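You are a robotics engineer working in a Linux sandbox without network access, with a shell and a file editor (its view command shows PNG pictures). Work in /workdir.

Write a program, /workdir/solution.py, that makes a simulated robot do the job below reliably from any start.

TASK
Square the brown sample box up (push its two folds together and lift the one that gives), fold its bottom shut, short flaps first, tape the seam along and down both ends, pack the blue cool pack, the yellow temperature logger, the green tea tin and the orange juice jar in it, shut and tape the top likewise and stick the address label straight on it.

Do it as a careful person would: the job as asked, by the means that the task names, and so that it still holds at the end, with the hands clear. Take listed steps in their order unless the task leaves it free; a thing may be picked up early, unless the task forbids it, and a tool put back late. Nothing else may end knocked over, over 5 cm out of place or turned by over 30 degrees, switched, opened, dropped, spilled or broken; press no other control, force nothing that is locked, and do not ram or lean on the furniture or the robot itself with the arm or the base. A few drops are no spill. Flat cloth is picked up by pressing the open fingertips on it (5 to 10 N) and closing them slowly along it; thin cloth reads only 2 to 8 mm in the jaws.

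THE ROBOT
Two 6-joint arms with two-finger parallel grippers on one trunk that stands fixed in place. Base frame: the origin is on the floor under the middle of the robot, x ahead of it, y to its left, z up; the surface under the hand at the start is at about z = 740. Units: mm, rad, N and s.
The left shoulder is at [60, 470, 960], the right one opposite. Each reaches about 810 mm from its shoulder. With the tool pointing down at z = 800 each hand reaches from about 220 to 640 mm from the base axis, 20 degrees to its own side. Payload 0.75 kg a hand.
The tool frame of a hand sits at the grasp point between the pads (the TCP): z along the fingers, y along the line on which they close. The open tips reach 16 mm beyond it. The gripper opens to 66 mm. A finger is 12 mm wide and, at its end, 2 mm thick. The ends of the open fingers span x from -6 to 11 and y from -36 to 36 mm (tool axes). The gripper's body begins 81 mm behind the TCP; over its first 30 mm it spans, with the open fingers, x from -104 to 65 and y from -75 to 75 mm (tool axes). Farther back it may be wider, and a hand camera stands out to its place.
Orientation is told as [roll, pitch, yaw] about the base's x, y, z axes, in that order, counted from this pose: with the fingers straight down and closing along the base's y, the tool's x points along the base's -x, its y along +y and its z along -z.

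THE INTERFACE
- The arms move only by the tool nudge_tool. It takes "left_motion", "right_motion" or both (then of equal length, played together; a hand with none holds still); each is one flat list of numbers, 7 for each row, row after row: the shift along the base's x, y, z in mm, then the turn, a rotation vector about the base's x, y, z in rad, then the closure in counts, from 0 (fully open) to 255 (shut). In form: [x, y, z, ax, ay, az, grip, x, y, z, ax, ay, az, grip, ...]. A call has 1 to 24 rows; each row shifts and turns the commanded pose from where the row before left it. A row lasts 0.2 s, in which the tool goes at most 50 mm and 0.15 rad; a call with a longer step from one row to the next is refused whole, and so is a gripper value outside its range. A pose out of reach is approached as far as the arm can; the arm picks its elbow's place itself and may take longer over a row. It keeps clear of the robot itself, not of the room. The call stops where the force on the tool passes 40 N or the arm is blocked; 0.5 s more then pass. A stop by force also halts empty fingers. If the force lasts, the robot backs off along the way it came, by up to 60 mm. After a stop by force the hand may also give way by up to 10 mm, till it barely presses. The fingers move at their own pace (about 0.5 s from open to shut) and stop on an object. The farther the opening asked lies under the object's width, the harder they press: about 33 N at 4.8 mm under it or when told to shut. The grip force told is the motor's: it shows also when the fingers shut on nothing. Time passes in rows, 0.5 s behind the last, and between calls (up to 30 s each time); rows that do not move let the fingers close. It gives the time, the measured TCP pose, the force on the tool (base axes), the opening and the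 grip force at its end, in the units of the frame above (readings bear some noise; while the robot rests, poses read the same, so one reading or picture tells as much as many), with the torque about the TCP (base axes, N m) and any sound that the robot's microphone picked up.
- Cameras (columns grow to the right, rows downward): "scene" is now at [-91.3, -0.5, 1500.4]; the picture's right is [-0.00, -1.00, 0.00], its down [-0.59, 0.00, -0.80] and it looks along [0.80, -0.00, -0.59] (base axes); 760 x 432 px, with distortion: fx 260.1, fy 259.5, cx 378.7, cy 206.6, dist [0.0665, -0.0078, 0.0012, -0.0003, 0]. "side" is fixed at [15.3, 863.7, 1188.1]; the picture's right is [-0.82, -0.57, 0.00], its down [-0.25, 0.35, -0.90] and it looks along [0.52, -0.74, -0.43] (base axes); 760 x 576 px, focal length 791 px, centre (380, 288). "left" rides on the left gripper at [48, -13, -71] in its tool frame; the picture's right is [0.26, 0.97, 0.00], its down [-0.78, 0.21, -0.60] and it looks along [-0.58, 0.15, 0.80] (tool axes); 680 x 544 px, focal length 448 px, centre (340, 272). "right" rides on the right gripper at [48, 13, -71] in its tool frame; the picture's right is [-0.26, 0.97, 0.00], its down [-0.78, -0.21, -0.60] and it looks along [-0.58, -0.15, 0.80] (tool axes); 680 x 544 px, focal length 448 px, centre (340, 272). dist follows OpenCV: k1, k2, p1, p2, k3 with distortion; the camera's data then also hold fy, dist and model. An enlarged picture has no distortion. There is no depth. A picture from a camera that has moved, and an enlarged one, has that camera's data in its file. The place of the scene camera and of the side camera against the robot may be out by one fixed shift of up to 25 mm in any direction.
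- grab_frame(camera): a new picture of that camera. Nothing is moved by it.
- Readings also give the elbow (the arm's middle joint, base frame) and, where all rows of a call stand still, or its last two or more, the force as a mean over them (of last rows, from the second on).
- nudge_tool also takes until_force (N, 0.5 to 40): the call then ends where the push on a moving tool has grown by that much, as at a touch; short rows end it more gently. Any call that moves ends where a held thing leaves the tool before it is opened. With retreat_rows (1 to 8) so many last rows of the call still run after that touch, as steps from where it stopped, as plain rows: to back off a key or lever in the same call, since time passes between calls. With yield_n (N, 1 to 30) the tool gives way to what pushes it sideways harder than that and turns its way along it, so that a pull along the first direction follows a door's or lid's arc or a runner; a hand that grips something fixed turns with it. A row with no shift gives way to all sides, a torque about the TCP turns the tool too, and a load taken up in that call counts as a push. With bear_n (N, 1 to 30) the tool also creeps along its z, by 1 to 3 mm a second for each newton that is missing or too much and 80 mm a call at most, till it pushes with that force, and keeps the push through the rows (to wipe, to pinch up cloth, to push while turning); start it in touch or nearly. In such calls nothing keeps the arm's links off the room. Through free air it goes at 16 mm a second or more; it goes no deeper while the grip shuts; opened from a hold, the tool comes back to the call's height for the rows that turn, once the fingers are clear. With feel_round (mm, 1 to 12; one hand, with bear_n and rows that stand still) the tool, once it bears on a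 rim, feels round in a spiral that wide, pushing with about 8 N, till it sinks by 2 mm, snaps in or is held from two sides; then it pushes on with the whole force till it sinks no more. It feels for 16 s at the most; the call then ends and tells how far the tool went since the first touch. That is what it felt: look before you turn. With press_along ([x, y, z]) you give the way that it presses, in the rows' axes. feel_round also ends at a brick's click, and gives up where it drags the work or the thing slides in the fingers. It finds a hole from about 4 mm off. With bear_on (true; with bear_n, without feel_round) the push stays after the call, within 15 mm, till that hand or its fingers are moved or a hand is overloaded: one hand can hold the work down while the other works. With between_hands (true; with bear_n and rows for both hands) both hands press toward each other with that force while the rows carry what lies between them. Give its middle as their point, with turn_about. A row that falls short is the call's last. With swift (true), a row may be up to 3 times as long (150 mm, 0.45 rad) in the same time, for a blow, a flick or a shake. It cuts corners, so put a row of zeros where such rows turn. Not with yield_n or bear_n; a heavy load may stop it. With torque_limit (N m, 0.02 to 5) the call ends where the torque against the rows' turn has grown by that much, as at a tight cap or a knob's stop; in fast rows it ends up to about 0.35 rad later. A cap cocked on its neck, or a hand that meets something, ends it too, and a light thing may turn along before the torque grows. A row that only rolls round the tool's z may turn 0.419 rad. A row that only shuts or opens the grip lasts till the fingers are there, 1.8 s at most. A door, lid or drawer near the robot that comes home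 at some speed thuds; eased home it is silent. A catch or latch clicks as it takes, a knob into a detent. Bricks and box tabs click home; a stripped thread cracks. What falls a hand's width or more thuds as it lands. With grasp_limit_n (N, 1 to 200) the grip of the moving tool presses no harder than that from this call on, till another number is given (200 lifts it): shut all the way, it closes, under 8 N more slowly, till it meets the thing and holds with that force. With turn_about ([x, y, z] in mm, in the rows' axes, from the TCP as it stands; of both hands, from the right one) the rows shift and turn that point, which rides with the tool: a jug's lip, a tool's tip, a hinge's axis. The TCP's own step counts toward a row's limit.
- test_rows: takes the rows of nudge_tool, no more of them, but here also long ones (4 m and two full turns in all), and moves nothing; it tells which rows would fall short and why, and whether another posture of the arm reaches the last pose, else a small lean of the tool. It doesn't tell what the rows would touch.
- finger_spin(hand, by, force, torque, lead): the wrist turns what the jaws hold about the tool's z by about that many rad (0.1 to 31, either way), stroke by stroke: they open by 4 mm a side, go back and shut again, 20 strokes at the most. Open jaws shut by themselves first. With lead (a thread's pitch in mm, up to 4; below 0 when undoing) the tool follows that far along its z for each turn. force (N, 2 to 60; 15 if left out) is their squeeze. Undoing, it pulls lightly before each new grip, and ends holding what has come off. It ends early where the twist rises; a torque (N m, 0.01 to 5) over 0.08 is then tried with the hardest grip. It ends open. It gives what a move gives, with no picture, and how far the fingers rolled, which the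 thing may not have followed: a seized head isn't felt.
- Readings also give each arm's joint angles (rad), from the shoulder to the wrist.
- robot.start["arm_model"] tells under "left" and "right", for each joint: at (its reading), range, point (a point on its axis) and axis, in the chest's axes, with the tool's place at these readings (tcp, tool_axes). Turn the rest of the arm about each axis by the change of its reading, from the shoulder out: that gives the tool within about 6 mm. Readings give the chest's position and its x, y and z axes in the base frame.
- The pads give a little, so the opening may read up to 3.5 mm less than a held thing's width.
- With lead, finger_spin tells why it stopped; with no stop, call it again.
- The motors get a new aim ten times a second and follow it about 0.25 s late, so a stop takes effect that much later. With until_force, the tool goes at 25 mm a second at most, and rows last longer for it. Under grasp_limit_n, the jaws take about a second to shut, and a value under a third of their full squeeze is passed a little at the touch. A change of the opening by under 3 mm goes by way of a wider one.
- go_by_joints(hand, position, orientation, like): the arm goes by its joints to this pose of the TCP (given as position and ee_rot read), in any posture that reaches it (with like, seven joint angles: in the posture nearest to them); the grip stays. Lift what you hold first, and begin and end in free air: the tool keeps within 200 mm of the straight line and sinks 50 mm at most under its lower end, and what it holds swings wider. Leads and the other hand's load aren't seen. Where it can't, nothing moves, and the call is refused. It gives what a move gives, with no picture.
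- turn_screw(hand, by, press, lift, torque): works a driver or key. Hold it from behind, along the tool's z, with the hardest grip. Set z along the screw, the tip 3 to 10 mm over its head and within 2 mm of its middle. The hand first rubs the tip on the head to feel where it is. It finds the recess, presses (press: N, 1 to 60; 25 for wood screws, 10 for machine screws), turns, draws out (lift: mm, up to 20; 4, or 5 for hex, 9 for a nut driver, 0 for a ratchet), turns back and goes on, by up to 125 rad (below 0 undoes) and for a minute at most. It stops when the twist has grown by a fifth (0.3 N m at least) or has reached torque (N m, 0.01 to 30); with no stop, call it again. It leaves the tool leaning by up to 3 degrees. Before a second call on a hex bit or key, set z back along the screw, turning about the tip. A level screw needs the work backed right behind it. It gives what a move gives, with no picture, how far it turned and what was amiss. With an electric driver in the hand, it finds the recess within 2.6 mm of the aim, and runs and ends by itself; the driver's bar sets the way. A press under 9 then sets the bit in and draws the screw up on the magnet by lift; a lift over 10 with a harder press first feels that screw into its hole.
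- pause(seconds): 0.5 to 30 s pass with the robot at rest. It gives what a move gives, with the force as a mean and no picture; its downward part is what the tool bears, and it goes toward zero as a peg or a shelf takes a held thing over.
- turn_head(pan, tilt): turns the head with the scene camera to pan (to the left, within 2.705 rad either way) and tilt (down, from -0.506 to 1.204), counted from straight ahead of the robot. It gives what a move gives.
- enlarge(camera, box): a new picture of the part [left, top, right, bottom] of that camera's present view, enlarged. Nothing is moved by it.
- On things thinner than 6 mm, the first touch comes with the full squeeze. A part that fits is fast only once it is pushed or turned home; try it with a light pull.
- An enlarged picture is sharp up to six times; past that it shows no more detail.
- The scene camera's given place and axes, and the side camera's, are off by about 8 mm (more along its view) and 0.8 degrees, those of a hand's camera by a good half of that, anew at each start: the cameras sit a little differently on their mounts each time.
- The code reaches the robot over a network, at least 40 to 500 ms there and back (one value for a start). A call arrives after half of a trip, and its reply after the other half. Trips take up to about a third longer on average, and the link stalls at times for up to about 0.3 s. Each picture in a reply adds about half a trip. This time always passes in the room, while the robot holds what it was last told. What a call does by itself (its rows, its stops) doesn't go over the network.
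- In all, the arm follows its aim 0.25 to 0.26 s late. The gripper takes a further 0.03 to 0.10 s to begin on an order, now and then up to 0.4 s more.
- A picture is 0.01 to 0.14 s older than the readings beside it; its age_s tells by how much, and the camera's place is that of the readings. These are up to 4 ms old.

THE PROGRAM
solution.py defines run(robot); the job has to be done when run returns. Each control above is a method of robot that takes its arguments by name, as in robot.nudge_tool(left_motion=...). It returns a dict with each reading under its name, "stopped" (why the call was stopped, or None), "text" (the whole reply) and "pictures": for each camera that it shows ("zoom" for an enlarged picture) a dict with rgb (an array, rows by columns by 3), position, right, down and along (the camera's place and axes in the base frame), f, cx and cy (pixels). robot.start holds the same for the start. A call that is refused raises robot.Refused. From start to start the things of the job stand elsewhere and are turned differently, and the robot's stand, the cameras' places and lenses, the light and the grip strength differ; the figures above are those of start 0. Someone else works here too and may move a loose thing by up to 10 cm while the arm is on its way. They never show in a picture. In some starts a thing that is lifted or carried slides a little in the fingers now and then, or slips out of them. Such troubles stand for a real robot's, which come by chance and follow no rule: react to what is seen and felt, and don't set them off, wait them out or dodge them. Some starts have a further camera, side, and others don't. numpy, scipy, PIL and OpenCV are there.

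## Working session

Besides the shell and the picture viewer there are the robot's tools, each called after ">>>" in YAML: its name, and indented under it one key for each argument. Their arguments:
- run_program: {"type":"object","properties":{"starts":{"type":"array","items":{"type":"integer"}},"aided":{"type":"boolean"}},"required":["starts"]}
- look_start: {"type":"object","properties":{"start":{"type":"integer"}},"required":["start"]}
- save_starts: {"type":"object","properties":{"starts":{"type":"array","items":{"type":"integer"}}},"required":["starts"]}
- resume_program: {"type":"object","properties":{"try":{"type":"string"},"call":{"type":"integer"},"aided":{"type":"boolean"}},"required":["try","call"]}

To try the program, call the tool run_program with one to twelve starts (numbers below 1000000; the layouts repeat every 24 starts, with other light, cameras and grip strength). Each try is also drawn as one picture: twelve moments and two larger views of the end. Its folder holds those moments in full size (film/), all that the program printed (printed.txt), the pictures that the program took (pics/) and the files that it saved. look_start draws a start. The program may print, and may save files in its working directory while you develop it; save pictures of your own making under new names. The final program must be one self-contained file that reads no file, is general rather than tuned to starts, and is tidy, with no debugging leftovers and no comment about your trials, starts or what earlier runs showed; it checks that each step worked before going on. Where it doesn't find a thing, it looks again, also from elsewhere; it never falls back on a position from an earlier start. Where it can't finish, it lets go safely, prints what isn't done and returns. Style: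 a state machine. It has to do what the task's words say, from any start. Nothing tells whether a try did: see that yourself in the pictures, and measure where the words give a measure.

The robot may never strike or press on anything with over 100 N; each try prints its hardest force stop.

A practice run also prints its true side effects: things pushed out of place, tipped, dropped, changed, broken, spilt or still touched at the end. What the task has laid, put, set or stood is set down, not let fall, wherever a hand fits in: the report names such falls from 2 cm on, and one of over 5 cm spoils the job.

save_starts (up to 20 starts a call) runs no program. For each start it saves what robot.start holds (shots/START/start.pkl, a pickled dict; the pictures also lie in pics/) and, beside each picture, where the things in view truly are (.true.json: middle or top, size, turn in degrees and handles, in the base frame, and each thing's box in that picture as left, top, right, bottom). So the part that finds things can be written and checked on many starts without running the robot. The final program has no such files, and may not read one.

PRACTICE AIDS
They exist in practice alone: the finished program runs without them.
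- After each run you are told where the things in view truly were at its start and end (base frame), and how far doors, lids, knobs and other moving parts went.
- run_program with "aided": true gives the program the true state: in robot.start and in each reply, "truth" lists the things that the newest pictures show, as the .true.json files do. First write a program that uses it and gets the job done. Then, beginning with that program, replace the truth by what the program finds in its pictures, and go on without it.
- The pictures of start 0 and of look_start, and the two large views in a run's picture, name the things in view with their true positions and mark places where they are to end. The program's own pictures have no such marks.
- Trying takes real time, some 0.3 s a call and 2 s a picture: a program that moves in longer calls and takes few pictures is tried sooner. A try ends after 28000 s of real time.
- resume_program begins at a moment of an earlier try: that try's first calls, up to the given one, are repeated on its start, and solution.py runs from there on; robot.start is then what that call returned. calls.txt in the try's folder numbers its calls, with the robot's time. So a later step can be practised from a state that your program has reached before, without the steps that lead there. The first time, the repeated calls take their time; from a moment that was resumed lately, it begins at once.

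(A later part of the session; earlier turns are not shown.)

```bash
cd /workdir && wc -l src/*.py && cat src/60_job.py
```

```text
   134 src/10_geometry.py
   398 src/20_arm.py
   164 src/30_vision.py
   144 src/40_calibrate.py
   293 src/50_things.py
   124 src/55_paths.py
   855 src/60_job.py
  2112 total
# ---------------------------------------------------------------- looking, taking and carrying

OUT_OF_PLACE = 35.0


class Bench:
    """What is known of the things on the table, and the handling that several steps of the job share."""

    def __init__(self, robot):
        self.rig = Rig(robot)
        self.left, self.right = self.arms = self.rig.arms
        self.box, self.gun, self.label, self.goods = Box(), tape_gun(), Label(), goods()
        self.loose = [*self.goods, self.gun, self.label]
        self.signs = []
        self.held = None
        self.packed = 0             # so many of the goods are in the box
        self.table_edge = 0.0       # the table reaches at least as near as this

    def neighbours(self, but=None):
        return [block for thing in self.loose if thing is not but and thing.frame is not None for block in thing.blocks()] + self.signs

    def clearance(self, poses, blocks):
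        """How far a hand at these poses stays from some blocks."""
        centres = np.vstack([place(T, HAND_BALLS[:, :3]) for T in poses])
        radii = np.tile(HAND_BALLS[:, 3], len(poses))
        return min(((block.distance(centres) - radii).min() for block in blocks), default=100.0)

    def masked(self, view, thing):
        """Marks where the other things are in a picture, so that they are not taken for this one."""
        mask = np.zeros(view.rgb.shape[:2], np.uint8)
        for other in (self.box, self.gun, self.goods[-1]):
            if other is not thing and other in (self.box, *self.loose) and other.frame is not None:
                for part in other.parts(other.shape):
                    points = place(inverse(view.pose) @ other.frame, part)
                    if points[:, 2].min() > 20:
                        paint(mask, view.pixels(points), 1)
        view.shaded = cv2.dilate(mask, np.ones((5, 5), np.uint8)) > 0
        return view

    def close_up(self, points, margin=35):
        return self.rig.head_view(np.vstack([points + margin * way for way in (X, Y, -X, -Y)]))

    def search_views(self):
        """Pictures of the table: from the head, again with the hands out of the way, then from the hands."""
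        yield table_view(self.rig)
        self.hands_away()
        yield table_view(self.rig)
        for arm in self.arms:
            for x, y in ((330, 330), (290, 580), (440, 470), (380, 170)):
                self.swing({arm: shift(x, arm.sign * y, 1060) @ DOWN})
                yield self.rig.hand_view(arm)
            self.swing({arm: rest_pose(arm)})

    def glance(self, thing, arm=None):
        """Measures a thing near where it was, with a hand's camera or else the head's; gives whether it is there."""
        if arm and self.accept(thing, thing.track(self.masked(self.rig.hand_view(arm), thing))):
            return True
        return self.accept(thing, thing.track(self.masked(self.close_up(thing.points()), thing)))

    def search(self, thing):
        for view in self.search_views():
            if self.accept(thing, thing.spot(self.masked(view, thing))):
                self.glance(thing)
                return
        raise Trouble("I cannot find the " + thing.name)

    def see(self, thing):
        if thing.frame is None or not self.glance(thing):
            self.search(thing)

    def finds_in_place(self, thing, goals, arm=None):
        """Brings hands to their goals and measures a thing again; gives whether it has stayed where it was."""
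        before = thing.frame
        self.swing(goals)
        if not self.glance(thing, arm):
            self.search(thing)
            self.swing(goals)
        return thing.off(before) < 15

    @staticmethod
    def accept(thing, fit):
        agreement, frame, shape = fit
        if agreement > 0.5:
            thing.frame, thing.shape = on_table(*frame[:2, 3], wrap(heading(frame[:, 0]) - 10, thing.period) + 10), shape
        return agreement > 0.5

    def look_from(self, arm, eyes, target):
        """A picture of a place by a hand's camera, from that one of the points which the arm reaches best."""
        paths = [[aim(eye, target - eye, X + Y) @ turn(Z, roll) @ turn(X, -10) @ inverse(arm.mount)]
                 for eye in eyes for roll in range(0, 360, 30)]
        self.swing({arm: max(paths, key=lambda path: arm.ease(path)[0] - 0.05 * path[0][2, 2])})
        return self.rig.hand_view(arm)

    def swing(self, goals):
        self.rig.obstacles = self.signs + ([] if self.box.frame is None else self.box.blocks())
        self.rig.swing(goals)

    def hands_away(self):
        self.swing({arm: rest_pose(arm) for arm in self.arms})

    def approach(self, path_for, arms=None):
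        """Brings hands to the starts of their paths, and lays these out anew from where the box then stands."""
        def paths():
            return {arm: path_for(arm.sign) for arm in arms or self.arms}

        for _ in range(3):
            if self.finds_in_place(self.box, paths()):
                return paths()
        raise Trouble("the box does not stay where I saw it")

    def follow(self, paths, first, last=None, **options):
        self.rig.move({arm: path[first:last] for arm, path in paths.items()}, **options)

    def carry(self, course, station):
        """Takes the box by its end walls between both hands, along a course to a station."""
        def path_for(sign):
            holds = course(self.box, sign, station)
            (first, before), (last, after) = [(B @ shift(0, sign * 22, 0) @ hold, B @ shift(0, sign * 40, 0) @ hold)
                                              for B, hold in (holds[0], holds[-1])]
            return [raised(before, 60), first, *(B @ hold for B, hold in holds), last, raised(after, 60)]

        def inward(i):
            line = unit(place(paths[self.right][i], TIP) - place(paths[self.left][i], TIP))
            return {arm: arm.sign * 8.5 * line for arm in self.arms}

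        self.left.opening = self.right.opening = 24
        paths = self.approach(path_for)
        self.follow(paths, 1, 2, free=True)
        self.rig.settle(*self.arms, within=2.5)
        self.follow(paths, 2, 3, speed=40)
        self.rig.press(inward(2))
        for i in range(3, len(paths[self.left]) - 2):
            if np.linalg.norm(place(self.left.now, TIP) - place(self.right.now, TIP)) < 2 * END - 20:
                raise Trouble("the box is not between my hands")
            self.left.push, self.right.push = inward(i).values()
            self.follow(paths, i, i + 1, speed=80, rest=0)
        self.rig.press({arm: np.zeros(3) for arm in self.arms})
        self.box.frame = station
        self.follow(paths, -2, speed=70)

    def pick(self, arm, thing, seats, grips, width, opening, way_up=straight_up, then=()):
        """Grips a thing on the table. Of the ways it may be seated in the grips, the handiest is taken."""
        def path(frame, seat, grip):
            T = frame @ seat @ grip
            look = arm.within_reach(raised(T @ shift(20, 0, -70), 30))
            return [look, T @ shift(0, 0, -40), T, *way_up(T), *(later @ grip for later in then)]

        def handiest(frame):
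            rated = []
            for seat, (rank, grip) in itertools.product(seats, enumerate(grips)):
                poses = path(frame, seat, grip)
                ease = arm.ease(poses)[0]
                wants = min(300 * (ease - 0.05), 0) + min(self.clearance(poses[1:3], self.neighbours(thing) + Thing.blocks(self.box)) - 8, 0)
                rated.append((wants + ease - 100 * (1 - seat[2, 2]) - rank * (thing is self.gun), seat, grip))
            return max(rated, key=lambda option: option[0])

        self.see(thing)
        for _ in range(4):
            for _ in range(2):
                if thing in self.goods[:2] and handiest(thing.frame)[0] < -9:
                    self.draw_aside(arm, thing, lambda frame: handiest(frame)[0])
            _, seat, grip = handiest(thing.frame)
            arm.opening, frame = opening, thing.frame
            if self.finds_in_place(thing, {arm: path(frame, seat, grip)}, arm):
                break
        else:
            raise Trouble("the %s does not stay where I saw it" % thing.name)
        frame = thing.frame @ turn(Z, round(heading((inverse(thing.frame) @ frame)[:, 0]) / thing.period) * thing.period)
        _, before, there = path(frame, seat, grip)[:3]
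        self.rig.move({arm: before}, free=True)
        self.rig.settle(arm, within=2.5)
        self.rig.move({arm: there}, speed=60)
        self.rig.jaws({arm: 0}, 5)
        if abs(arm.width - width) > 5:
            self.rig.jaws({arm: opening})
            raise Trouble("I did not get hold of the " + thing.name)
        miss = step(np.eye(4), inverse(there) @ arm.now) * (1, 0, 1, 0, 1, 0)       # the jaws take up the rest
        self.held = Hold(arm, thing, grip @ stepped(np.eye(4), miss), way_up(there), width)
        if thing.way_home is None or not thing.astray and thing.off(thing.way_home[0]) > OUT_OF_PLACE:
            thing.way_home = [T @ inverse(grip) for T in (there, *way_up(there))]
        self.loose.remove(thing)

    def draw_aside(self, arm, thing, merit):
        """Slides a flat thing that is hard to get at to a better place, with the fingertips on top of it."""
        def room_round(way):
            return min(block.distance(thing.points() + way).min() for block in self.neighbours(thing) + self.box.blocks())

        ways = [length * vec(cos(angle), sin(angle), 0) for length in (45, 90) for angle in range(0, 360, 30)]
        ways = [way for way in ways if min(room_round(way / 2), room_round(way)) > min(room_round(0) - 2, 12)
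                and (thing.points() + way)[:, 0].min() > self.table_edge]
        if not ways:
            return
        way = max(ways, key=lambda way: merit(pose(way) @ thing.frame) - np.linalg.norm(way) / 100)
        top = vec(*thing.frame[:2, 3], thing.points()[:, 2].max() + 3)
        outward = unit((top - arm.shoulder) * (1, 1, 0))
        T = tips(pose(top), (0, 0, 0), outward - Z, np.cross(Z, outward))
        arm.opening = 22
        self.swing({arm: [raised(T, 90), T, pose(way) @ T]})
        self.rig.move({arm: T}, speed=70)
        self.rig.press({arm: -4 * Z})
        self.rig.move({arm: pose(way) @ T}, speed=40)
        arm.push = np.zeros(3)
        self.rig.move({arm: raised(arm.goal, 90)})
        thing.frame = pose(way) @ thing.frame
        self.see(thing)

    def lift(self, weight, more_balls=()):
        hold = self.held
        balls = np.array([*((*part.mean(0), np.ptp(part, axis=0).max() / 2) for part in hold.thing.solids), *more_balls])
        balls[:, :3] = place(inverse(hold.grip), balls[:, :3])
        hold.arm.load, hold.arm.load_balls = (weight, balls[:len(hold.thing.solids), :3].mean(0)), balls
        self.rig.move({hold.arm: hold.way_up}, speed=80, rate=25)
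        hold.check()

    def see_gun_in_hand(self):
        """Measures how the gun sits in the fingers, in which it may have slid or swivelled; gives whether it is seen."""
        hold, arm, handle, fits = self.held, self.held.arm, Thing("handle", 360, gun_handle()), []
        guesses = [arm.now @ turn(Y, swivel) @ inverse(hold.first_grip) @ shift(slide, 0, 0) for swivel in (-4, -15, -27) for slide in (0, 25)]
        view = self.close_up(np.vstack([place(guess, np.vstack(self.gun.solids)) for guess in guesses]), 20)
        for guess in guesses:
            agreement, frame, _ = handle.fit([view], guess, IN_HAND, (24, 14, 8, 4))
            more, frame, _ = self.gun.fit([view], frame, IN_HAND, (14, 8, 4))
            fits.append(((agreement + more) / 2, frame))
        agreement, frame = max(fits, key=lambda fit: fit[0])
        if agreement > 0.55:
            hold.grip = inverse(frame) @ arm.now
        return agreement > 0.55

    def set_down(self, T):
        """Lowers the hand with the held thing to this pose, and lets the thing go."""
        hold, arm = self.held, self.held.arm
        self.rig.move({arm: raised(T, -1.5)}, speed=50, rate=25)
        hold.check()
        self.unload()
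        self.rig.jaws({arm: min(arm.width + 14, OPENING)})
        self.rig.move({arm: T @ shift(0, 0, -35)}, speed=60)

    def unload(self):
        self.held = None
        for arm in self.arms:
            arm.load, arm.load_balls, arm.push_point = (0.0, np.zeros(3)), np.zeros((0, 4)), TIP

    def put_back(self):
        """Takes the held thing back the way it came."""
        arm, thing = self.held.arm, self.held.thing
        grip = pose(self.held.grip[:3, 3], self.held.first_grip[:3, :3])
        way = [pose(5 * unit((arm.shoulder - T[:3, 3]) * (1, 1, 0))) @ T @ grip for T in thing.way_home]
        self.swing({arm: way[::-1]})
        self.rig.move({arm: way[:0:-1]}, speed=80, rate=25)
        self.set_down(way[0])
        thing.frame = on_table(*thing.way_home[0][:2, 3], heading(thing.way_home[0][:, 0]))
        self.mislay(thing)
        self.rig.move({arm: arm.within_reach(raised(way[0] @ shift(0, 0, -70), 30))})

    def lay_down(self):
        """Lowers the held thing where it is till it touches, and lets it go."""
        arm = self.held.arm
        with suppress(Trouble):
            self.rig.move({arm: raised(arm.goal, TABLE + 30 - arm.goal[2, 3])}, speed=25, until_force=6)
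        self.mislay(self.held.thing)
        self.unload()
        self.rig.jaws({arm: OPENING})

    def mislay(self, thing):
        thing.astray = True
        if thing not in self.loose:
            self.loose.append(thing)

    def station(self, slanted=False):
        """A place for the upright box that both hands reach and that has room round it. For taping it stands aslant."""
        def merit(at):
            free = min((block.distance(vec(*at, TABLE + 10)) for block in self.neighbours()), default=300)
            return min(free, 185) + min(at[0] - self.table_edge - SIDE, 0) - 0.3 * np.linalg.norm(at - best)

        packing = self.box.stage == "top" and self.packed < len(self.goods)
        best = vec(366, 40) if packing else vec(356, -30) if slanted else vec(376, 10)
        x, y = max(itertools.product(range(356, 397, 10), range(-50, 51, 10)), key=merit)
        return on_table(x, y, slanted * np.interp(y, (-30, 50), (51, 62)))

    def bring_box(self, slack=22, slanted=False):
        """Sees to it that the upright box stands at its station."""
        for _ in range(4):
            self.see(self.box)
            station = self.station(slanted)
            off = inverse(station) @ self.box.frame
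            if np.linalg.norm(off[:3, 3]) < slack and abs(heading(off[:, 0])) < 6:
                return
            lag = 0.025 * self.packed                               # the filled box trails the hands
            self.carry(shifting, station @ turn(Z, -lag * heading(off[:, 0])))
        raise Trouble("I cannot bring the box to its place")
< truncated lines 300-557 >
...or self.tries() % 3 == 0:
            return "tape"
        self.put_back()
        return "take_gun"

    def roller(self, drooping=False):
        """Where the gun's roller is: along the seam and over it. A nose that is held back or droops pries the jaws apart."""
        grip, angle = self.held.grip, np.interp(self.right.width - self.held.width, (0.3, 0.7, 1.5, 4), (0, 4, 7, 14))
        twisted = turn(Z, -angle if drooping else angle, grip[:3, 3])
        return place(inverse(self.box.top) @ self.right.now @ inverse(grip) @ twisted, ROLLER)[::2]

    def roll(self, *stops, push=(0, 0), **options):
        """Leads the roller through stops (along the seam, over it, the handle's slope), pushing along and up."""
        self.right.push = self.box.top[:3, ::2] @ push
        self.rig.move({self.right: [gun_at(self.box.top, *stop) @ self.held.grip for stop in stops]}, **options)
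        self.held.check()
        if self.right.width > self.held.width + 5.5:
            raise Trouble("the tape gun is caught and pries my fingers open")

    def roll_on(self, stop, way, mark, **options):
        """Leads the roller to a stop and on along a way, till it has got to a mark in spite of what holds it back."""
        stop = np.array(stop, float)
        for _ in range(5):
            self.roll(stop, speed=40, **options)
            short = (mark - self.roller(drooping=stop[2] < 45)) @ way
            if short < 0:
                return stop
            stop[:2] += vec(*way) * (short + 3)
        raise Trouble("the tape gun is caught")

    def first_slope(self):
        """How flat the handle can lie at the far wall, where a sign may stand behind it."""
        def room_behind(slope):
            butt = place(gun_at(self.box.top, -160, -36, slope), (-108, 0, 30))
            return min((sign.distance(butt) for sign in self.signs), default=100)

        return next((slope for slope in range(148, 124, -2) if room_behind(slope) > 35), 124)

    def last_slope(self):
        """How flat the handle can lie at the near wall, where the robot keeps the hand off its plate."""
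        def height_of_hand(slope):
            q = self.right.joints_for(gun_at(self.box.top, OFF_END, -38, slope) @ self.held.grip, self.right.aim_joints)
            return place(self.right.command_for(q, 0), -95 * Z)[2]

        return next((slope for slope in range(6, 30) if height_of_hand(slope) > 934), 30)

    def tape(self):
        box, rig, left, right = self.box, self.rig, self.left, self.right
        right.push_point = place(inverse(self.held.grip), ROLLER)
        box.frame = box.frame @ shift((-5, 0, 5)[self.tries() % 3], 0, 0)       # a further strip is aimed a little aside
        slope = self.first_slope()
        self.roll((-160, -36, slope), free=True)
        rig.settle(right, within=2.5)
        self.held.width = right.width
        self.roll((-OFF_END, -36, slope), speed=40)
        rig.press({right: 7 * box.top[:3, 0]})
        height = self.roll_on((3 - OFF_END, 0, slope + 10), (0, 1), -12, push=(7, 0))[1]
        self.roll((-OFF_END, max(height, 28), slope - 8), (-OFF_END, 28, 105), speed=50)
        along = self.roll_on((-103, 28, 88), (1, 0), -111)[0]
        self.roll((along, 12, 85), push=(0, -5), speed=30)
        self.roll((-70, 12, 85), push=(1, -5), speed=50)
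        self.roll((-15, 12, 80), push=(1, -5), speed=50)
        self.held.grip = shift(14 - self.roller()[1], 0, 0) @ self.held.grip    # the box's top tells where the roller is
        left.push = np.zeros(3)
        rig.move({left: [raised(left.goal, 40), shift(0, 80, 110) @ left.goal]}, speed=80)
        self.swing({left: [beside_seam(box.top, height) for height in (50, 0)]})
        rig.move({left: beside_seam(box.top, 4)}, speed=50)
        rig.press({left: -12 * Z})
        self.roll_on((128, 12, 66), (1, 0), 113, push=(0, -5))
        slope = self.last_slope()
        height = self.roll_on((OFF_END + 5, 12, slope - 10), (0, -1), -3, free=True)[1]
        self.roll((OFF_END - 1, height, slope - 10), speed=30)
        rig.press({right: -7 * box.top[:3, 0]})
        self.roll((OFF_END - 5, height - 30, slope), push=(-7, 0), speed=40)
        self.roll((OFF_END - 3, height - 30, 58), push=(-4, 0))
        self.roll((OFF_END + 25, -25, 58), (175, 60, 65), (150, 100, 75), speed=70)
        left.push = np.zeros(3)
        rig.move({left: shift(0, 40, 90) @ left.goal})
        return "return_gun"

    def return_gun(self):
        if self.held:
            self.put_back()
        self.hands_away()
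        self.box.shape[1:3] = 80
        self.see(self.box)
        if self.tries() < 4:
            self.see(self.gun)
            self.gun.astray = self.gun.off(self.gun.way_home[0]) > OUT_OF_PLACE
        return "fetch_gun" if self.gun.astray and self.tries() < 3 else "check_tape"

    def fetch_gun(self):
        self.lift_gun()
        return "return_gun"

    def taped_along(self):
        """Sees at which places the seam on top, and then the near end wall, are taped."""
        view = self.close_up(self.box.points())
        return (tape_contrast(view, self.box.top, range(-110, 111, 20)) > 0.15,
                tape_contrast(view, self.box.end_wall(0), (12, 31, 50)) > 0.15)

    def check_tape(self):
        """The tape is to run all along the seam and well down both ends."""
        box = self.box
        if self.taped_along()[0].mean() < 0.5:
            raise Trouble("the seam is not taped")
        box.shape[:], box.play[:] = 90, 0
        self.see(box)
        seam, near = self.taped_along()
        eyes = place(box.top, [(-270, 130, 100), (-230, 150, 100), (-260, 70, 120)])
        far = tape_contrast(self.look_from(self.right, eyes, place(box.end_wall(180), 25 * X)), box.end_wall(180), (12, 31, 50)) > 0.15
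        self.hands_away()
        depth = 3 if self.tries() == 1 else 2
        if not all([*seam, *near[:depth], *far[:depth]]):
            raise Trouble("the tape has gaps")
        self.to_do.pop(0)
        return "turn_over" if box.stage == "bottom" else "take_label"

    def turn_over(self):
        self.bring_box()
        self.carry(turning_over, self.station())
        return "check_turned"

    def check_turned(self):
        self.hands_away()
        self.see(self.box)
        if self.taped_along()[0].mean() > 0.7:
            return "turn_over"
        self.box.stage, self.box.shape, self.box.play = "top", vec(90, 0, 0, 0, 0), vec(4, 5, 5, 5, 5)
        self.see(self.box)
        return "spread_flaps"

    def spread_flaps(self):
        """Bends the long flaps outward to let the hand in."""
        box = self.box
        self.bring_box(60)
        self.left.opening = self.right.opening = 0
        paths = self.approach(lambda sign: [raised(inside_long_flap(box.centre, sign, 10), 70)]
                              + [inside_long_flap(box.centre, sign, angle) for angle in range(10, -81, -10)])
        self.follow(paths, 1, 2, free=True)
        self.follow(paths, 2, speed=60)
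        self.rig.move({arm: path[:2:-1] + path[:1] for arm, path in paths.items()}, speed=90)
        box.shape[1:3], box.play[1:3] = -30, 20
        self.hands_away()
        self.see(box)
        return "pack" if box.stage == "top" and self.packed < len(self.goods) else "fold_short_flaps"

    def pack(self):
        box, left = self.box, self.left
        thing, (across, height, yaw, *how, width, weight) = self.goods[self.packed], PACKING[self.packed]

        def spot(over=0.0, spread=1.0):
            return box.centre @ shift(across * spread, 0, FLOOR + height + over) @ turn(Z, yaw)

        def sinks(over, spread):
            self.rig.move({left: spot(over, spread) @ grip}, speed=50)
            return left.now[2, 3] < left.goal[2, 3] + 8

        if left.ease([spot(over) @ item_grip(*how) for over in (130, -5)])[0] < 0.1:
            self.bring_box(15)
            self.hands_away()
        self.pick(left, thing, [turn(Z, angle) for angle in range(0, 360, thing.period)], [item_grip(*how)], width, OPENING)
        self.lift(weight)
        grip = self.held.grip
        self.approach(lambda sign: [shift(0, 70, 0) @ spot(195 - height) @ grip, spot() @ grip], [left])
        above = spot(75, 0.85) @ grip
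        self.rig.move({left: [shift(0, 15, 55) @ above, above]}, free=True)
        self.rig.settle(left)
        for spread in (1, 1.08, 1.16):
            self.rig.move({left: [raised(left.goal, max(spot(55)[2, 3] - (left.goal @ inverse(grip))[2, 3], 0)), spot(55, spread) @ grip]}, speed=50)
            if sinks(28, spread) and sinks(10, spread):
                break
        else:
            raise Trouble("the %s does not go down into the box" % thing.name)
        self.set_down(spot(0, spread) @ grip)
        self.rig.move({left: [shift(0, 15, 100) @ left.goal, shift(0, 70, 180) @ left.goal]})
        return "check_packed"

    def check_packed(self):
        thing, centre = self.goods[self.packed], self.box.centre
        view = self.look_from(self.left, place(centre, [(0, y, 300) for y in (30, 70)]), place(centre, FLOOR * Z))
        seen = view.plan(centre, 80, 110, 1, colour_mask(view, thing.colours[-1])).sum()
        if seen < 300:
            self.mislay(thing)
            raise Trouble("the %s is not in the box" % thing.name)
        self.loose = [other for other in self.loose if other is not thing]
        self.packed += 1
        self.to_do.pop(0)
        return "pack" if self.packed < len(self.goods) else "fold_short_flaps"

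    def label_spot(self, height=0.0):
        """Where the label is aimed: it lands a little short and turned."""
        return self.box.centre @ LABEL_PLACE @ shift(2, 6, height) @ turn(Z, 2)

    def on_label(self, x, y, height):
        return tips(self.label_spot() @ shift(x, y, height) @ turn(Z, 20), (0, 0, 0), (0, -cos(52), -sin(52)), X)

    def take_label(self):
        label = self.label
        if heading(self.box.frame[:, 0]) > 57:          # the right wrist would be straight over the box
            self.carry(shifting, on_table(*self.box.frame[:2, 3], 46))
            self.hands_away()
        self.pick(self.right, label, [np.eye(4)], [label_grip(bearing) for bearing in (45, 60, 75, 90)], 4, 44,
                  then=[self.label_spot(over - LABEL_HEIGHT) for over in (110, 0)])
        self.rig.move({self.right: [label.frame @ shift(-back, 0, up) @ self.held.grip for back, up in ((15, 15), (30, 130))]}, speed=50)
        return "lay_label"

    def lay_label(self):
        """Lowers the label on the box, pins it with the left hand and draws the right fingers out."""
        rig, left, right = self.rig, self.left, self.right
        grip = shift(0, 0, -LABEL_HEIGHT) @ self.held.grip
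        left.opening = 50
        self.approach(lambda sign: [self.on_label(-10, 55, 120), self.on_label(20, 5, 0)] if sign > 0
                      else [self.label_spot(over) @ grip for over in (110, 0)])
        if self.glance(self.label):
            raise Slip("the label has stayed on its feeder")
        rig.move({right: self.label_spot(90) @ grip}, free=True)
        rig.settle(right)
        self.unload()
        rig.move({right: self.label_spot(4) @ grip}, speed=40)
        rig.move({left: [self.on_label(20, 5, 30), self.on_label(20, 5, 4)]}, speed=70)
        rig.press({left: -10 * Z})
        rig.jaws({right: 10}, 5)
        rig.move({right: pose(-55 * unit(right.goal[:3, 2] * (1, 1, 0))) @ right.goal}, speed=30)
        rig.move({right: raised(right.goal, 90)})
        self.swing({right: rest_pose(right)})
        for x, y in ((-20, -22), (-20, 22), (20, 22), (20, -22)):
            left.push = np.zeros(3)
            rig.move({left: [raised(left.goal, 25), self.on_label(x, y, 25), self.on_label(x, y, 4)]}, speed=70)
            rig.press({left: -7 * Z})
        left.push = np.zeros(3)
        rig.move({left: raised(left.goal, 80)})
        return "check_label"

    def check_label(self):
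        if self.held:
            return "lay_label"
        self.hands_away()
        self.see(self.box)
        guess = self.box.centre @ LABEL_PLACE @ shift(0, 0, -LABEL_HEIGHT)
        agreement, frame, _ = self.label.fit([self.close_up(self.box.points(), 0)], guess, reaches=(30, 16, 8, 4))
        if agreement < 0.5:
            self.mislay(self.label)
            raise Trouble("the label is not on the box")
        if abs(heading((inverse(guess) @ frame)[:, 0])) < 8:
            self.to_do.pop(0)
        return "finish"

    def finish(self):
        if self.to_do:
            self.let_go()
        if self.held:
            self.attempt(self.lay_down)
            self.let_go()
        if self.gun.astray and not (self.attempt(self.glance, self.gun) and self.gun.off(self.gun.way_home[0]) < OUT_OF_PLACE):
            self.to_do.append("put the tape gun back in its place")
        print("Not done: " + ", ".join(self.to_do) if self.to_do else "The parcel is done.")
        return "done"

    def ease_off(self, arm):
        """Takes a hand off what it touches and up."""
        away = -2 * arm.push
        if self.held and self.held.arm is arm and self.held.thing is self.gun:
            away = 15 * unit((arm.goal - self.box.frame)[:3, 3] * (1, 1, 0))
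        if not (self.held and self.held.arm is arm):
            arm.opening = min(arm.width + 10, OPENING)
        back, arm.push = pose(away) @ arm.goal, np.zeros(3)
        self.rig.move({arm: [back, arm.within_reach(raised(back, np.clip(1040 - back[2, 3], 70, 170)))]}, speed=70)

    def let_go(self):
        """Eases the hands off, puts back what is held, save the sticky label, and takes the hands out of the way."""
        for arm in self.arms[::-1]:
            self.attempt(self.ease_off, arm)
        if self.held and self.held.thing is not self.label:
            self.attempt(self.put_back)
        if not self.held:
            self.attempt(self.hands_away)

    def attempt(self, action, *arguments):
        """Gives what the action gives, or None if it runs into trouble."""
        try:
            return action(*arguments)
        except (Trouble, ValueError, LookupError, cv2.error) as trouble:
            print("Trouble in %s: %s" % (action.__name__, trouble))
            if isinstance(trouble, Slip) and self.held:
                self.mislay(self.held.thing)
                self.unload()
            return None

    def tries(self):
        """How often the present state has been entered for the present step of the job."""
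        return self.visits[self.state, len(self.to_do)]

    def advance(self):
        """Runs the present state and goes on to the next."""
        self.visits[self.state, len(self.to_do)] += 1
        if self.tries() > 7:
            self.state = "finish"
        following = self.attempt(getattr(self, self.state))
        if following is None:
            self.let_go()
        self.state = following or FALLBACK.get(self.state, self.state)


def run(robot):
    job = Job(robot)
    while job.state != "done":
        job.advance()
```

```bash
cd /workdir && cat src/20_arm.py
```

```text
# ---------------------------------------------------------------- the arms

SHOULDER = vec(60, -470, 960)
UPPER_ARM, UPPER_ARM_BEND, FOREARM, HAND = 305.85, 0.196, 300.0, 199.8
JOINT_LOW = vec(-3.0, -1.75, 0.42, -3.0, -1.75, -3.0)
JOINT_HIGH = vec(3.0, 1.19, 3.0, 3.0, 2.12, 3.0)
DEAD_BAND = np.radians([0.17, 1.12, 0.4, 0.18, 0.25, 0.25])
DROOP = np.radians([0.3, 0.22, 0.16, 0.4, 0.4, 2.0])            # rad per N m of the arm's own weight
SOFTNESS = np.radians([0.36, 0.5, 0.19, 0.7, 0.32, 4.2])        # rad per N m of a load
SWEEP = vec(500, 500, 400, 200, 220, 100)                       # mm that the hand goes for one rad
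SHORTFALL = vec(0.01, 0.015, 0.1, 0.06, 0.04, 0.2)              # by so much a joint may fall short at its end
WRIST_BEND = 0.22                                               # rows do not lead a straighter wrist well
OPENING = 66.0
TIP = vec(4, 0, 16)                                             # middle of the fingertips, tool axes
HAND_BALLS = np.array([(x, s * y, z, radius) for s in (1, -1) for x, y, z, radius in (
    (4, 30, 6, 10), (8, 40, -20, 18), (10, 45, -52, 24), (0, 50, -100, 30), (52, 6, -78, 15), (-82, 6, -102, 27),
    (0, 8, -135, 38), (0, 8, -195, 40))], float)
CLUTTER = Block(on_table(0, 0, 0), (2000, 2000, 78))             # all that lies about on the table
BASE_PLATE = Block(shift(0, 0, 740), (190, 2000, 100))
SURROUNDINGS = [CLUTTER, BASE_PLATE, Block(shift(-130, 0, 1200), (90, 90, 600))]


def about_z(a):
    return np.array([[np.cos(a), -np.sin(a), 0], [np.sin(a), np.cos(a), 0], [0, 0, 1]])


def about_y(a):
    return np.array([[np.cos(a), 0, np.sin(a)], [0, 1, 0], [-np.sin(a), 0, np.cos(a)]])


def room(track):
    """How far (rad) the joints stay from their ends along a track; below zero it is out of reach."""
    return min((track - JOINT_LOW).min(), (JOINT_HIGH - track).min())


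def wrist_turn(a, b):
    """If the wrist straightens between two postures: those just before and after, alike in all other joints."""
    if a[4] * b[4] >= 0:
        return ()
    straight = a + (b - a) * a[4] / (a[4] - b[4])
    return [straight + np.copysign(WRIST_BEND, q[4]) * np.eye(6)[4] for q in (a, b)]


def gap(balls, others):
    return (cdist(balls[:, :3], others[:, :3]) - balls[:, 3:] - others[:, 3]).min()


class Arm:
    """One arm: its kinematics, how its readings are off, and how its soft joints trail a command."""

    def __init__(self, side, start):
        self.side = side
        self.sign = 1 if side == "left" else -1
        self.mirror = np.diag([1.0, -self.sign, 1.0, 1.0])
        self.shoulder = place(self.mirror, SHOULDER)
        self.offsets = np.zeros(6)
        self.stand = np.eye(4)
        self.load, self.load_balls = (0.0, np.zeros(3)), np.zeros((0, 4))
        self.push, self.pushing, self.push_point = np.zeros(3), np.zeros(3), TIP
        self.read(start)
        self.told_mount = inverse(self.told) @ camera_pose(start["pictures"][side])
        self.mount = self.told_mount
        self.opening = min(self.width, OPENING)
        self.aim_joints = self.joints
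        self.lead = np.zeros(6)
        self.bias = np.zeros(6)
        self.command = self.command_for(self.joints, self.lead)

    def read(self, reply):
        side = self.side
        axes = Rotation.from_euler("xyz", reply[side + "_ee_rot"]).as_matrix()
        self.told = pose(reply[side + "_position"], axes) @ DOWN
        self.joints = np.delete(np.array(reply[side + "_joint angles"], float), 2)
        self.width = reply[side + "_grip_width"]
        self.force = np.array(reply[side + "_contact_force"], float)

    def set_errors(self, errors):
        """Joint offsets (6), the shoulder's shift and tilt (5), the camera's seat (6)."""
        self.offsets = np.radians(errors[:6])
        self.stand = pose(self.shoulder) @ twist(np.r_[errors[6:11], 0]) @ pose(-self.shoulder)
        self.mount = self.told_mount @ twist(errors[11:17])

    @staticmethod
    def links(q):
        """Elbow, wrist, joint axes and tool axes of a right arm."""
        waist = about_z(q[0])
        fore = waist @ about_y(q[1] + q[2])
        rolled = fore @ about_z(q[3])
        tool = rolled @ about_y(q[4]) @ about_z(q[5])
        elbow = SHOULDER + UPPER_ARM * (waist @ about_y(q[1] + UPPER_ARM_BEND))[:, 2]
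        axes = np.array([Z, waist[:, 1], waist[:, 1], fore[:, 2], rolled[:, 1], tool[:, 2]])
        return elbow, elbow + FOREARM * fore[:, 2], axes, tool

    def ideal_pose(self, q):
        _, wrist, _, tool = self.links(q)
        return self.mirror @ pose(wrist + HAND * tool[:, 2], tool) @ self.mirror

    def ideal_joints(self, T, near=None):
        """Of the wrist's two postures this takes the one nearest to `near`, else the one bent forward."""
        T = self.mirror @ T @ self.mirror
        wrist = T[:3, 3] - HAND * T[:3, 2] - SHOULDER
        bend = np.arccos(np.clip((wrist @ wrist - UPPER_ARM ** 2 - FOREARM ** 2) / (2 * UPPER_ARM * FOREARM), -1, 1))
        waist = np.arctan2(wrist[1], wrist[0])
        lean = (np.arctan2(np.hypot(*wrist[:2]), wrist[2])
                - np.arctan2(FOREARM * np.sin(bend), UPPER_ARM + FOREARM * np.cos(bend)))
        W = (about_z(waist) @ about_y(lean + bend)).T @ T[:3, :3]
        postures = [vec(waist, lean - UPPER_ARM_BEND, bend + UPPER_ARM_BEND, np.arctan2(s * W[1, 2], s * W[0, 2]),
                        s * np.arccos(np.clip(W[2, 2], -1, 1)), np.arctan2(s * W[2, 1], -s * W[2, 0])) for s in (1, -1)]
        return postures[near is not None and int(np.cos(postures[0][3] - near[3]) < 0)]

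    def pose_at(self, q):
        return self.stand @ self.ideal_pose(q + self.offsets)

    def joints_for(self, T, near=None):
        return self.ideal_joints(inverse(self.stand) @ T, near) - self.offsets

    def track(self, poses, near):
        """The joints along a path that sets out from the posture `near`."""
        return np.unwrap(list(itertools.accumulate(poses, lambda q, T: self.joints_for(T, q), initial=near)), axis=0)[1:]

    def reach(self, poses, near):
        """The same within the joints' ranges."""
        track = self.track(poses, near)
        reached = np.clip(track, JOINT_LOW - 0.02, JOINT_HIGH + 0.02)
        if (np.abs(track - reached) > SHORTFALL).any():
            raise Trouble("the %s arm does not reach" % self.side)
        return reached

    def postures(self, T):
        q = self.joints_for(T)
        return q, self.joints_for(T, q + np.pi)

    def ease(self, path):
        """How well the arm can follow a path (below zero: not at all), and the posture to begin it in."""
        poses, rated = finely(path), []
        for q in self.postures(path[0]):
            track = self.track(poses, q)
            score = min(room(track), np.abs(track[:, 4]).min() / 1.5, 0.3)
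            rated.append((score * (1 - 0.04 * np.abs(q - self.aim_joints).sum()) if score > 0 else score, q))
        return max(rated, key=lambda pair: pair[0])

    def within_reach(self, T):
        """The same pose, drawn toward the shoulder if it lies too far out."""
        out = place(T, -HAND * Z) - self.shoulder
        return pose(-unit(out) * max(np.linalg.norm(out) - 580, 0)) @ T

    def balls(self, q):
        """Balls (x, y, z, radius) that cover the hand, its load and the forearm."""
        elbow, wrist, _, _ = self.links(q)
        hand = np.vstack([HAND_BALLS, self.load_balls])
        return np.column_stack([np.vstack([place(self.pose_at(q), hand[:, :3]), place(self.mirror, np.linspace(wrist, elbow, 6))]),
                                np.r_[hand[:, 3], [32] * 6]])

    def fingers(self):
        """The corners of each finger, in the tool's axes."""
        sections = (((-1.5, 9), (0, 2), 16), ((-12, 32), (0, 22), -45))
        return [[(x, s * (self.width / 2 + y), z) for xs, ys, z in sections for x in xs for y in ys] for s in (1, -1)]

    def corrected(self, told, joints):
        return self.pose_at(joints) @ inverse(self.ideal_pose(joints)) @ told

    @property
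    def now(self):
        return self.corrected(self.told, self.joints)

    @property
    def goal(self):
        return self.pose_at(self.aim_joints)

    def trail(self):
        """How far the fingertips are from where they were sent."""
        return place(self.now, TIP) - place(self.goal, TIP)

    def sag(self, q):
        """How far the joints give under the arm's weight, its load and what it pushes with."""
        elbow, wrist, axes, tool = self.links(q)
        pivots = np.array([SHOULDER, SHOULDER, elbow, wrist, wrist, wrist])
        hand = pose(wrist + HAND * tool[:, 2], tool) @ self.mirror

        def torque(force, at, joints=6):
            return (np.cross(at - pivots, force) * axes).sum(1) * (np.arange(6) < joints) / 1000

        own = (torque(-7.8 * Z, 0.35 * SHOULDER + 0.65 * elbow, 2) + torque(-6.9 * Z, (elbow + wrist) / 2, 3)
               + torque(-6.4 * Z, wrist + tool @ vec(-12, 0, 70)))
        weight, centre = self.load
        return DROOP * own + SOFTNESS * (torque(-weight * Z, place(hand, centre))
                                         + torque(-place(self.mirror, self.pushing), place(hand, self.push_point)))

    def command_for(self, q, lead):
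        """The command that brings the joints to q in spite of their friction and their load."""
        T = self.ideal_pose(q)
        T = stepped(T, step(self.ideal_pose(q + self.sag(q) - lead), T))
        return pose(T[:3, 3] + self.bias[:3], T[:3, :3] @ spin(self.bias[3:]))

    def learn_bias(self, gain):
        """Takes up what the arm, at rest in free air, is off its aim."""
        miss = step(self.told, self.ideal_pose(self.aim_joints))
        self.bias += gain * np.r_[miss[:3], self.told[:3, :3].T @ miss[3:]]
        self.lead_by(gain * (self.aim_joints - self.ideal_joints(self.told, self.aim_joints)))

    def lead_by(self, change):
        """Joints that are to move are sent ahead by what their friction holds back."""
        self.lead = np.clip(self.lead + 6 * change, -DEAD_BAND, DEAD_BAND)

    def row_to(self, q):
        self.lead_by(q - self.aim_joints)
        self.aim_joints = q
        self.pushing = self.pushing + (self.push - self.pushing) / max(1.0, np.linalg.norm(self.push - self.pushing) / 4)
        row = step(self.command, self.command_for(q, self.lead))
        row /= max(1.0, np.linalg.norm(row[:3]) / 49.5, np.linalg.norm(row[3:]) / 0.149)
        self.command = stepped(self.command, row)
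        return [*map(float, row), float(np.clip(255 * (1 - self.opening / OPENING), 0, 255))]

    def restart(self):
        """After a stop the command lies where the arm stands."""
        self.aim_joints, self.lead = self.joints, np.zeros(6)
        self.push = self.pushing = np.zeros(3)
        self.command = self.command_for(self.joints, self.lead)


class Rig:
    """The robot: moves the arms along true poses and takes pictures with true camera poses."""

    def __init__(self, robot):
        self.robot = robot
        self.left, self.right = Arm("left", robot.start), Arm("right", robot.start)
        self.arms = (self.left, self.right)
        self.head = robot.start["pictures"]["scene"]
        self.head_error = np.eye(4)
        self.obstacles = []
        self.gains = {}

    def call(self, name, **arguments):
        try:
            reply = getattr(self.robot, name)(**arguments)
        except self.robot.Refused as refusal:
            raise Trouble("the robot refused: %s" % refusal) from None
        if "left_position" in reply:
            for arm in self.arms:
                arm.read(reply)
        return reply

    def play(self, tracks, free, **options):
        """Plays a list of joint angles for each arm, one to a row."""
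        count = max(map(len, tracks.values()))
        size = -(-count // -(-count // 24))
        for first in range(0, count, size):
            rows = {arm.side + "_motion": [number for i in range(first, min(first + size, count))
                                           for number in arm.row_to(track[min(i, len(track) - 1)])]
                    for arm, track in tracks.items()}
            reply = self.call("nudge_tool", **rows, **options)
            if reply["stopped"] or "out of reach" in reply["text"]:
                for arm in self.arms if reply["stopped"] else tracks:
                    arm.restart()
                reason = reply["stopped"] or "a pose was out of reach"
                raise Slip(reason) if "left the tool" in reason else Trouble(reason)
            if free:
                for arm in tracks:
                    arm.learn_bias(0.6)
        for arm in tracks:
            arm.aim_joints = arm.joints_for(arm.goal, arm.joints)

    def move(self, paths, speed=120.0, rate=35.0, free=False, rest=1, **options):
        """Moves in straight lines through poses; `paths` maps each arm to a pose or a list of poses.

        With `free` nothing is touched on the way, so that what an arm is off can be corrected.
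        """
        paths = {arm: [arm.goal] + (path if isinstance(path, list) else [path]) for arm, path in paths.items()}
        legs = max(map(len, paths.values())) - 1
        paths = {arm: path + path[-1:] * (legs + 1 - len(path)) for arm, path in paths.items()}
        steps = {arm: [step(a, b) for a, b in zip(path, path[1:])] for arm, path in paths.items()}
        seconds = [max(max(np.linalg.norm(s[i][:3]) / speed, np.degrees(np.linalg.norm(s[i][3:])) / rate, 1e-3)
                       for s in steps.values()) for i in range(legs)]
        seconds = [np.ceil(s / 0.2) * 0.2 if s > 0.15 else s for s in seconds]
        ends = np.r_[0, np.cumsum(seconds)]
        marks = np.interp(np.linspace(0, ends[-1], int(np.ceil(ends[-1] / 0.2 - 1e-6)) + 1)[1:], ends, range(legs + 1))
        tracks = {}
        for arm, path in paths.items():
            poses = [stepped(path[i], steps[arm][i] * (mark - i))
                     for mark, i in zip(marks, np.minimum(marks.astype(int), legs - 1))]
            tracks[arm] = arm.reach(poses + poses[-1:] * rest, arm.aim_joints)
        self.play(tracks, free, **options)

    def route(self, arm, goal, others):
        """Postures, one to a row, that lead to the posture `goal` clear of the scene and of the balls `others`."""
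        def clearance(q):
            balls = arm.balls(q)
            return min(gap(balls, others), *((block.distance(balls[:, :3]) - balls[:, 3]).min()
                                             for block in SURROUNDINGS + self.obstacles))

        def fine(corners):
            corners = corners[:1] + [q for a, b in zip(corners, corners[1:]) for q in (*wrist_turn(a, b), b)]
            return np.vstack([np.linspace(a, b, 2 + int(np.abs((b - a) * SWEEP).max() / 20)) for a, b in zip(corners, corners[1:])])

        def worst(postures):
            gone = np.r_[0, np.cumsum(np.abs(np.diff(postures, axis=0) * SWEEP).max(1))]
            wanted = np.minimum(20, np.minimum(ends[0] + 0.1 * gone, ends[1] + 0.1 * (gone[-1] - gone)) - 4)
            return min(clearance(q) - least for q, least in zip(postures, wanted))

        def paced(postures):
            poses = [arm.ideal_pose(q) for q in postures]
            rows = np.cumsum([0] + [max(np.linalg.norm(s[:3]) / 42, np.linalg.norm(s[3:]) / 0.135, np.abs(d).max() / 0.2, 1e-3)
                                    for s, d in zip(map(step, poses, poses[1:]), np.diff(postures, axis=0))])
            marks = np.linspace(0, rows[-1], int(np.ceil(rows[-1])) + 1)[1:]
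            return np.column_stack([np.interp(marks, rows, joint) for joint in postures.T])

        start, dice = arm.aim_joints, np.random.default_rng(0)
        ends = clearance(start), clearance(goal)
        detours = [[]]
        for size in np.linspace(0.15, 1, 30):
            away = np.r_[dice.uniform((-0.7, -0.9, -0.5), (0.2, -0.2, 0.5)), dice.uniform(-0.4, 0.4, 3) * (1, 0, 1)] * size
            detours += [[(start + goal) / 2 + away], [start + away, goal + away]]
        for vias in detours:
            corners = [start, *(np.clip(q, JOINT_LOW, JOINT_HIGH) for q in vias), goal]
            if worst(fine(corners)) >= 0:
                return [q for a, b in zip(corners, corners[1:]) for q in (*paced(fine([a, b])), b, b)][:-1]
        raise Trouble("the %s arm finds no free way" % arm.side)

    def swing(self, goals):
        """Goes by the joints through free air. A goal is a pose, or a path: the arm gets ready to follow it."""
        tracks = {}
        for arm, goal in goals.items():
            path, q = (goal, arm.ease(goal)[1]) if isinstance(goal, list) else ([goal], arm.joints_for(goal))
            q = arm.reach(finely(path), q)[0]
            other = self.left if arm is self.right else self.right
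            track = self.route(arm, q, other.balls(tracks[other][-1] if tracks else other.aim_joints))
            flips = q[4] * arm.aim_joints[4] < 0
            if tracks and (flips or gap(np.vstack([*map(arm.balls, track)]), np.vstack([*map(other.balls, tracks[other])])) < 30):
                self.play(tracks, True)
                tracks = {}
            tracks[arm] = self.straighten_through(arm, track) if flips else track
        self.play(tracks, True)

    def straighten_through(self, arm, track):
        """Follows a track past the place where the wrist is straight, which rows cannot pass; gives the rest."""
        before, after = max(map(wrist_turn, [arm.aim_joints] + track, track), key=len)
        self.play({arm: [q for q in track if q[4] / before[4] > 1] + [before]}, False)
        arm.aim_joints, arm.lead, arm.bias = after, np.zeros(6), np.zeros(6)
        arm.command = arm.command_for(arm.aim_joints, arm.lead)
        reply = self.call("go_by_joints", hand=arm.side, position=arm.command[:3, 3].tolist(),
                          orientation=Rotation.from_matrix((arm.command @ DOWN)[:3, :3]).as_euler("xyz").tolist(),
                          like=np.insert(arm.aim_joints, 2, 0.0).tolist())
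        if reply["stopped"] or np.abs(arm.joints - arm.aim_joints).max() > 0.8:
            arm.restart()
            raise Trouble("the %s wrist did not turn over" % arm.side)
        return [q for q in track[:-1] if q[4] / after[4] > 1] + track[-1:]

    def settle(self, *arms, within=1.5):
        """Corrects arms that stand in free air till they are at their goals."""
        for _ in range(4):
            misses = {arm: step(arm.now, arm.goal) for arm in arms}
            off = [arm for arm, miss in misses.items()
                   if np.linalg.norm(miss[:3]) > within or np.linalg.norm(miss[3:]) > within / 150]
            if not off:
                return
            self.play({arm: [arm.aim_joints] * 2 for arm in off}, True)

    def jaws(self, openings, rows=4, **options):
        for arm, opening in openings.items():
            arm.opening = opening
        self.play({arm: [arm.aim_joints] * rows for arm in openings}, False, **options)

    def press(self, forces):
        """Makes arms push with these forces (N) where they stand, till told otherwise."""
        for arm, force in forces.items():
            arm.push = np.asarray(force, float)
        rows = 2 + int(max(np.linalg.norm(arm.push - arm.pushing) for arm in forces) / 4)
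        self.play({arm: [arm.aim_joints] * rows for arm in forces}, False)

    def develop(self, camera, picture):
        if camera not in self.gains:
            self.gains[camera] = white_balance(picture["rgb"])
        return View(picture, self.gains[camera])

    def hand_view(self, arm):
        view = self.develop(arm.side, self.call("grab_frame", camera=arm.side)["pictures"][arm.side])
        view.joints, view.told = arm.joints, view.pose @ inverse(arm.told_mount)
        view.pose = arm.corrected(view.told, view.joints) @ arm.mount
        view.hidden = finger_mask(arm, view, 10) > 0
        return view

    def face_table(self):
        self.call("turn_head", pan=0.0, tilt=0.9)
        self.head = self.call("grab_frame", camera="scene")["pictures"]["scene"]

    def head_view(self, points):
        """An enlarged picture from the head that shows all these points."""
        whole = View(self.head)
        pixels = whole.project(points)
        size = vec(*whole.rgb.shape[1::-1])
        half = size / 2 * min(1.0, (np.ptp(pixels, axis=0) / size).max() * 1.06)
        middle = np.clip((pixels.min(0) + pixels.max(0)) / 2, half, size - half)
        box = [int(round(v)) for v in (*(middle - half), *(middle + half))]
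        view = self.develop("scene", self.call("enlarge", camera="scene", box=box)["pictures"]["zoom"])
        view.told = view.pose
        view.pose = self.head_error @ view.told
        view.hidden = robot_mask(self.arms, view) > 0
        return view
```

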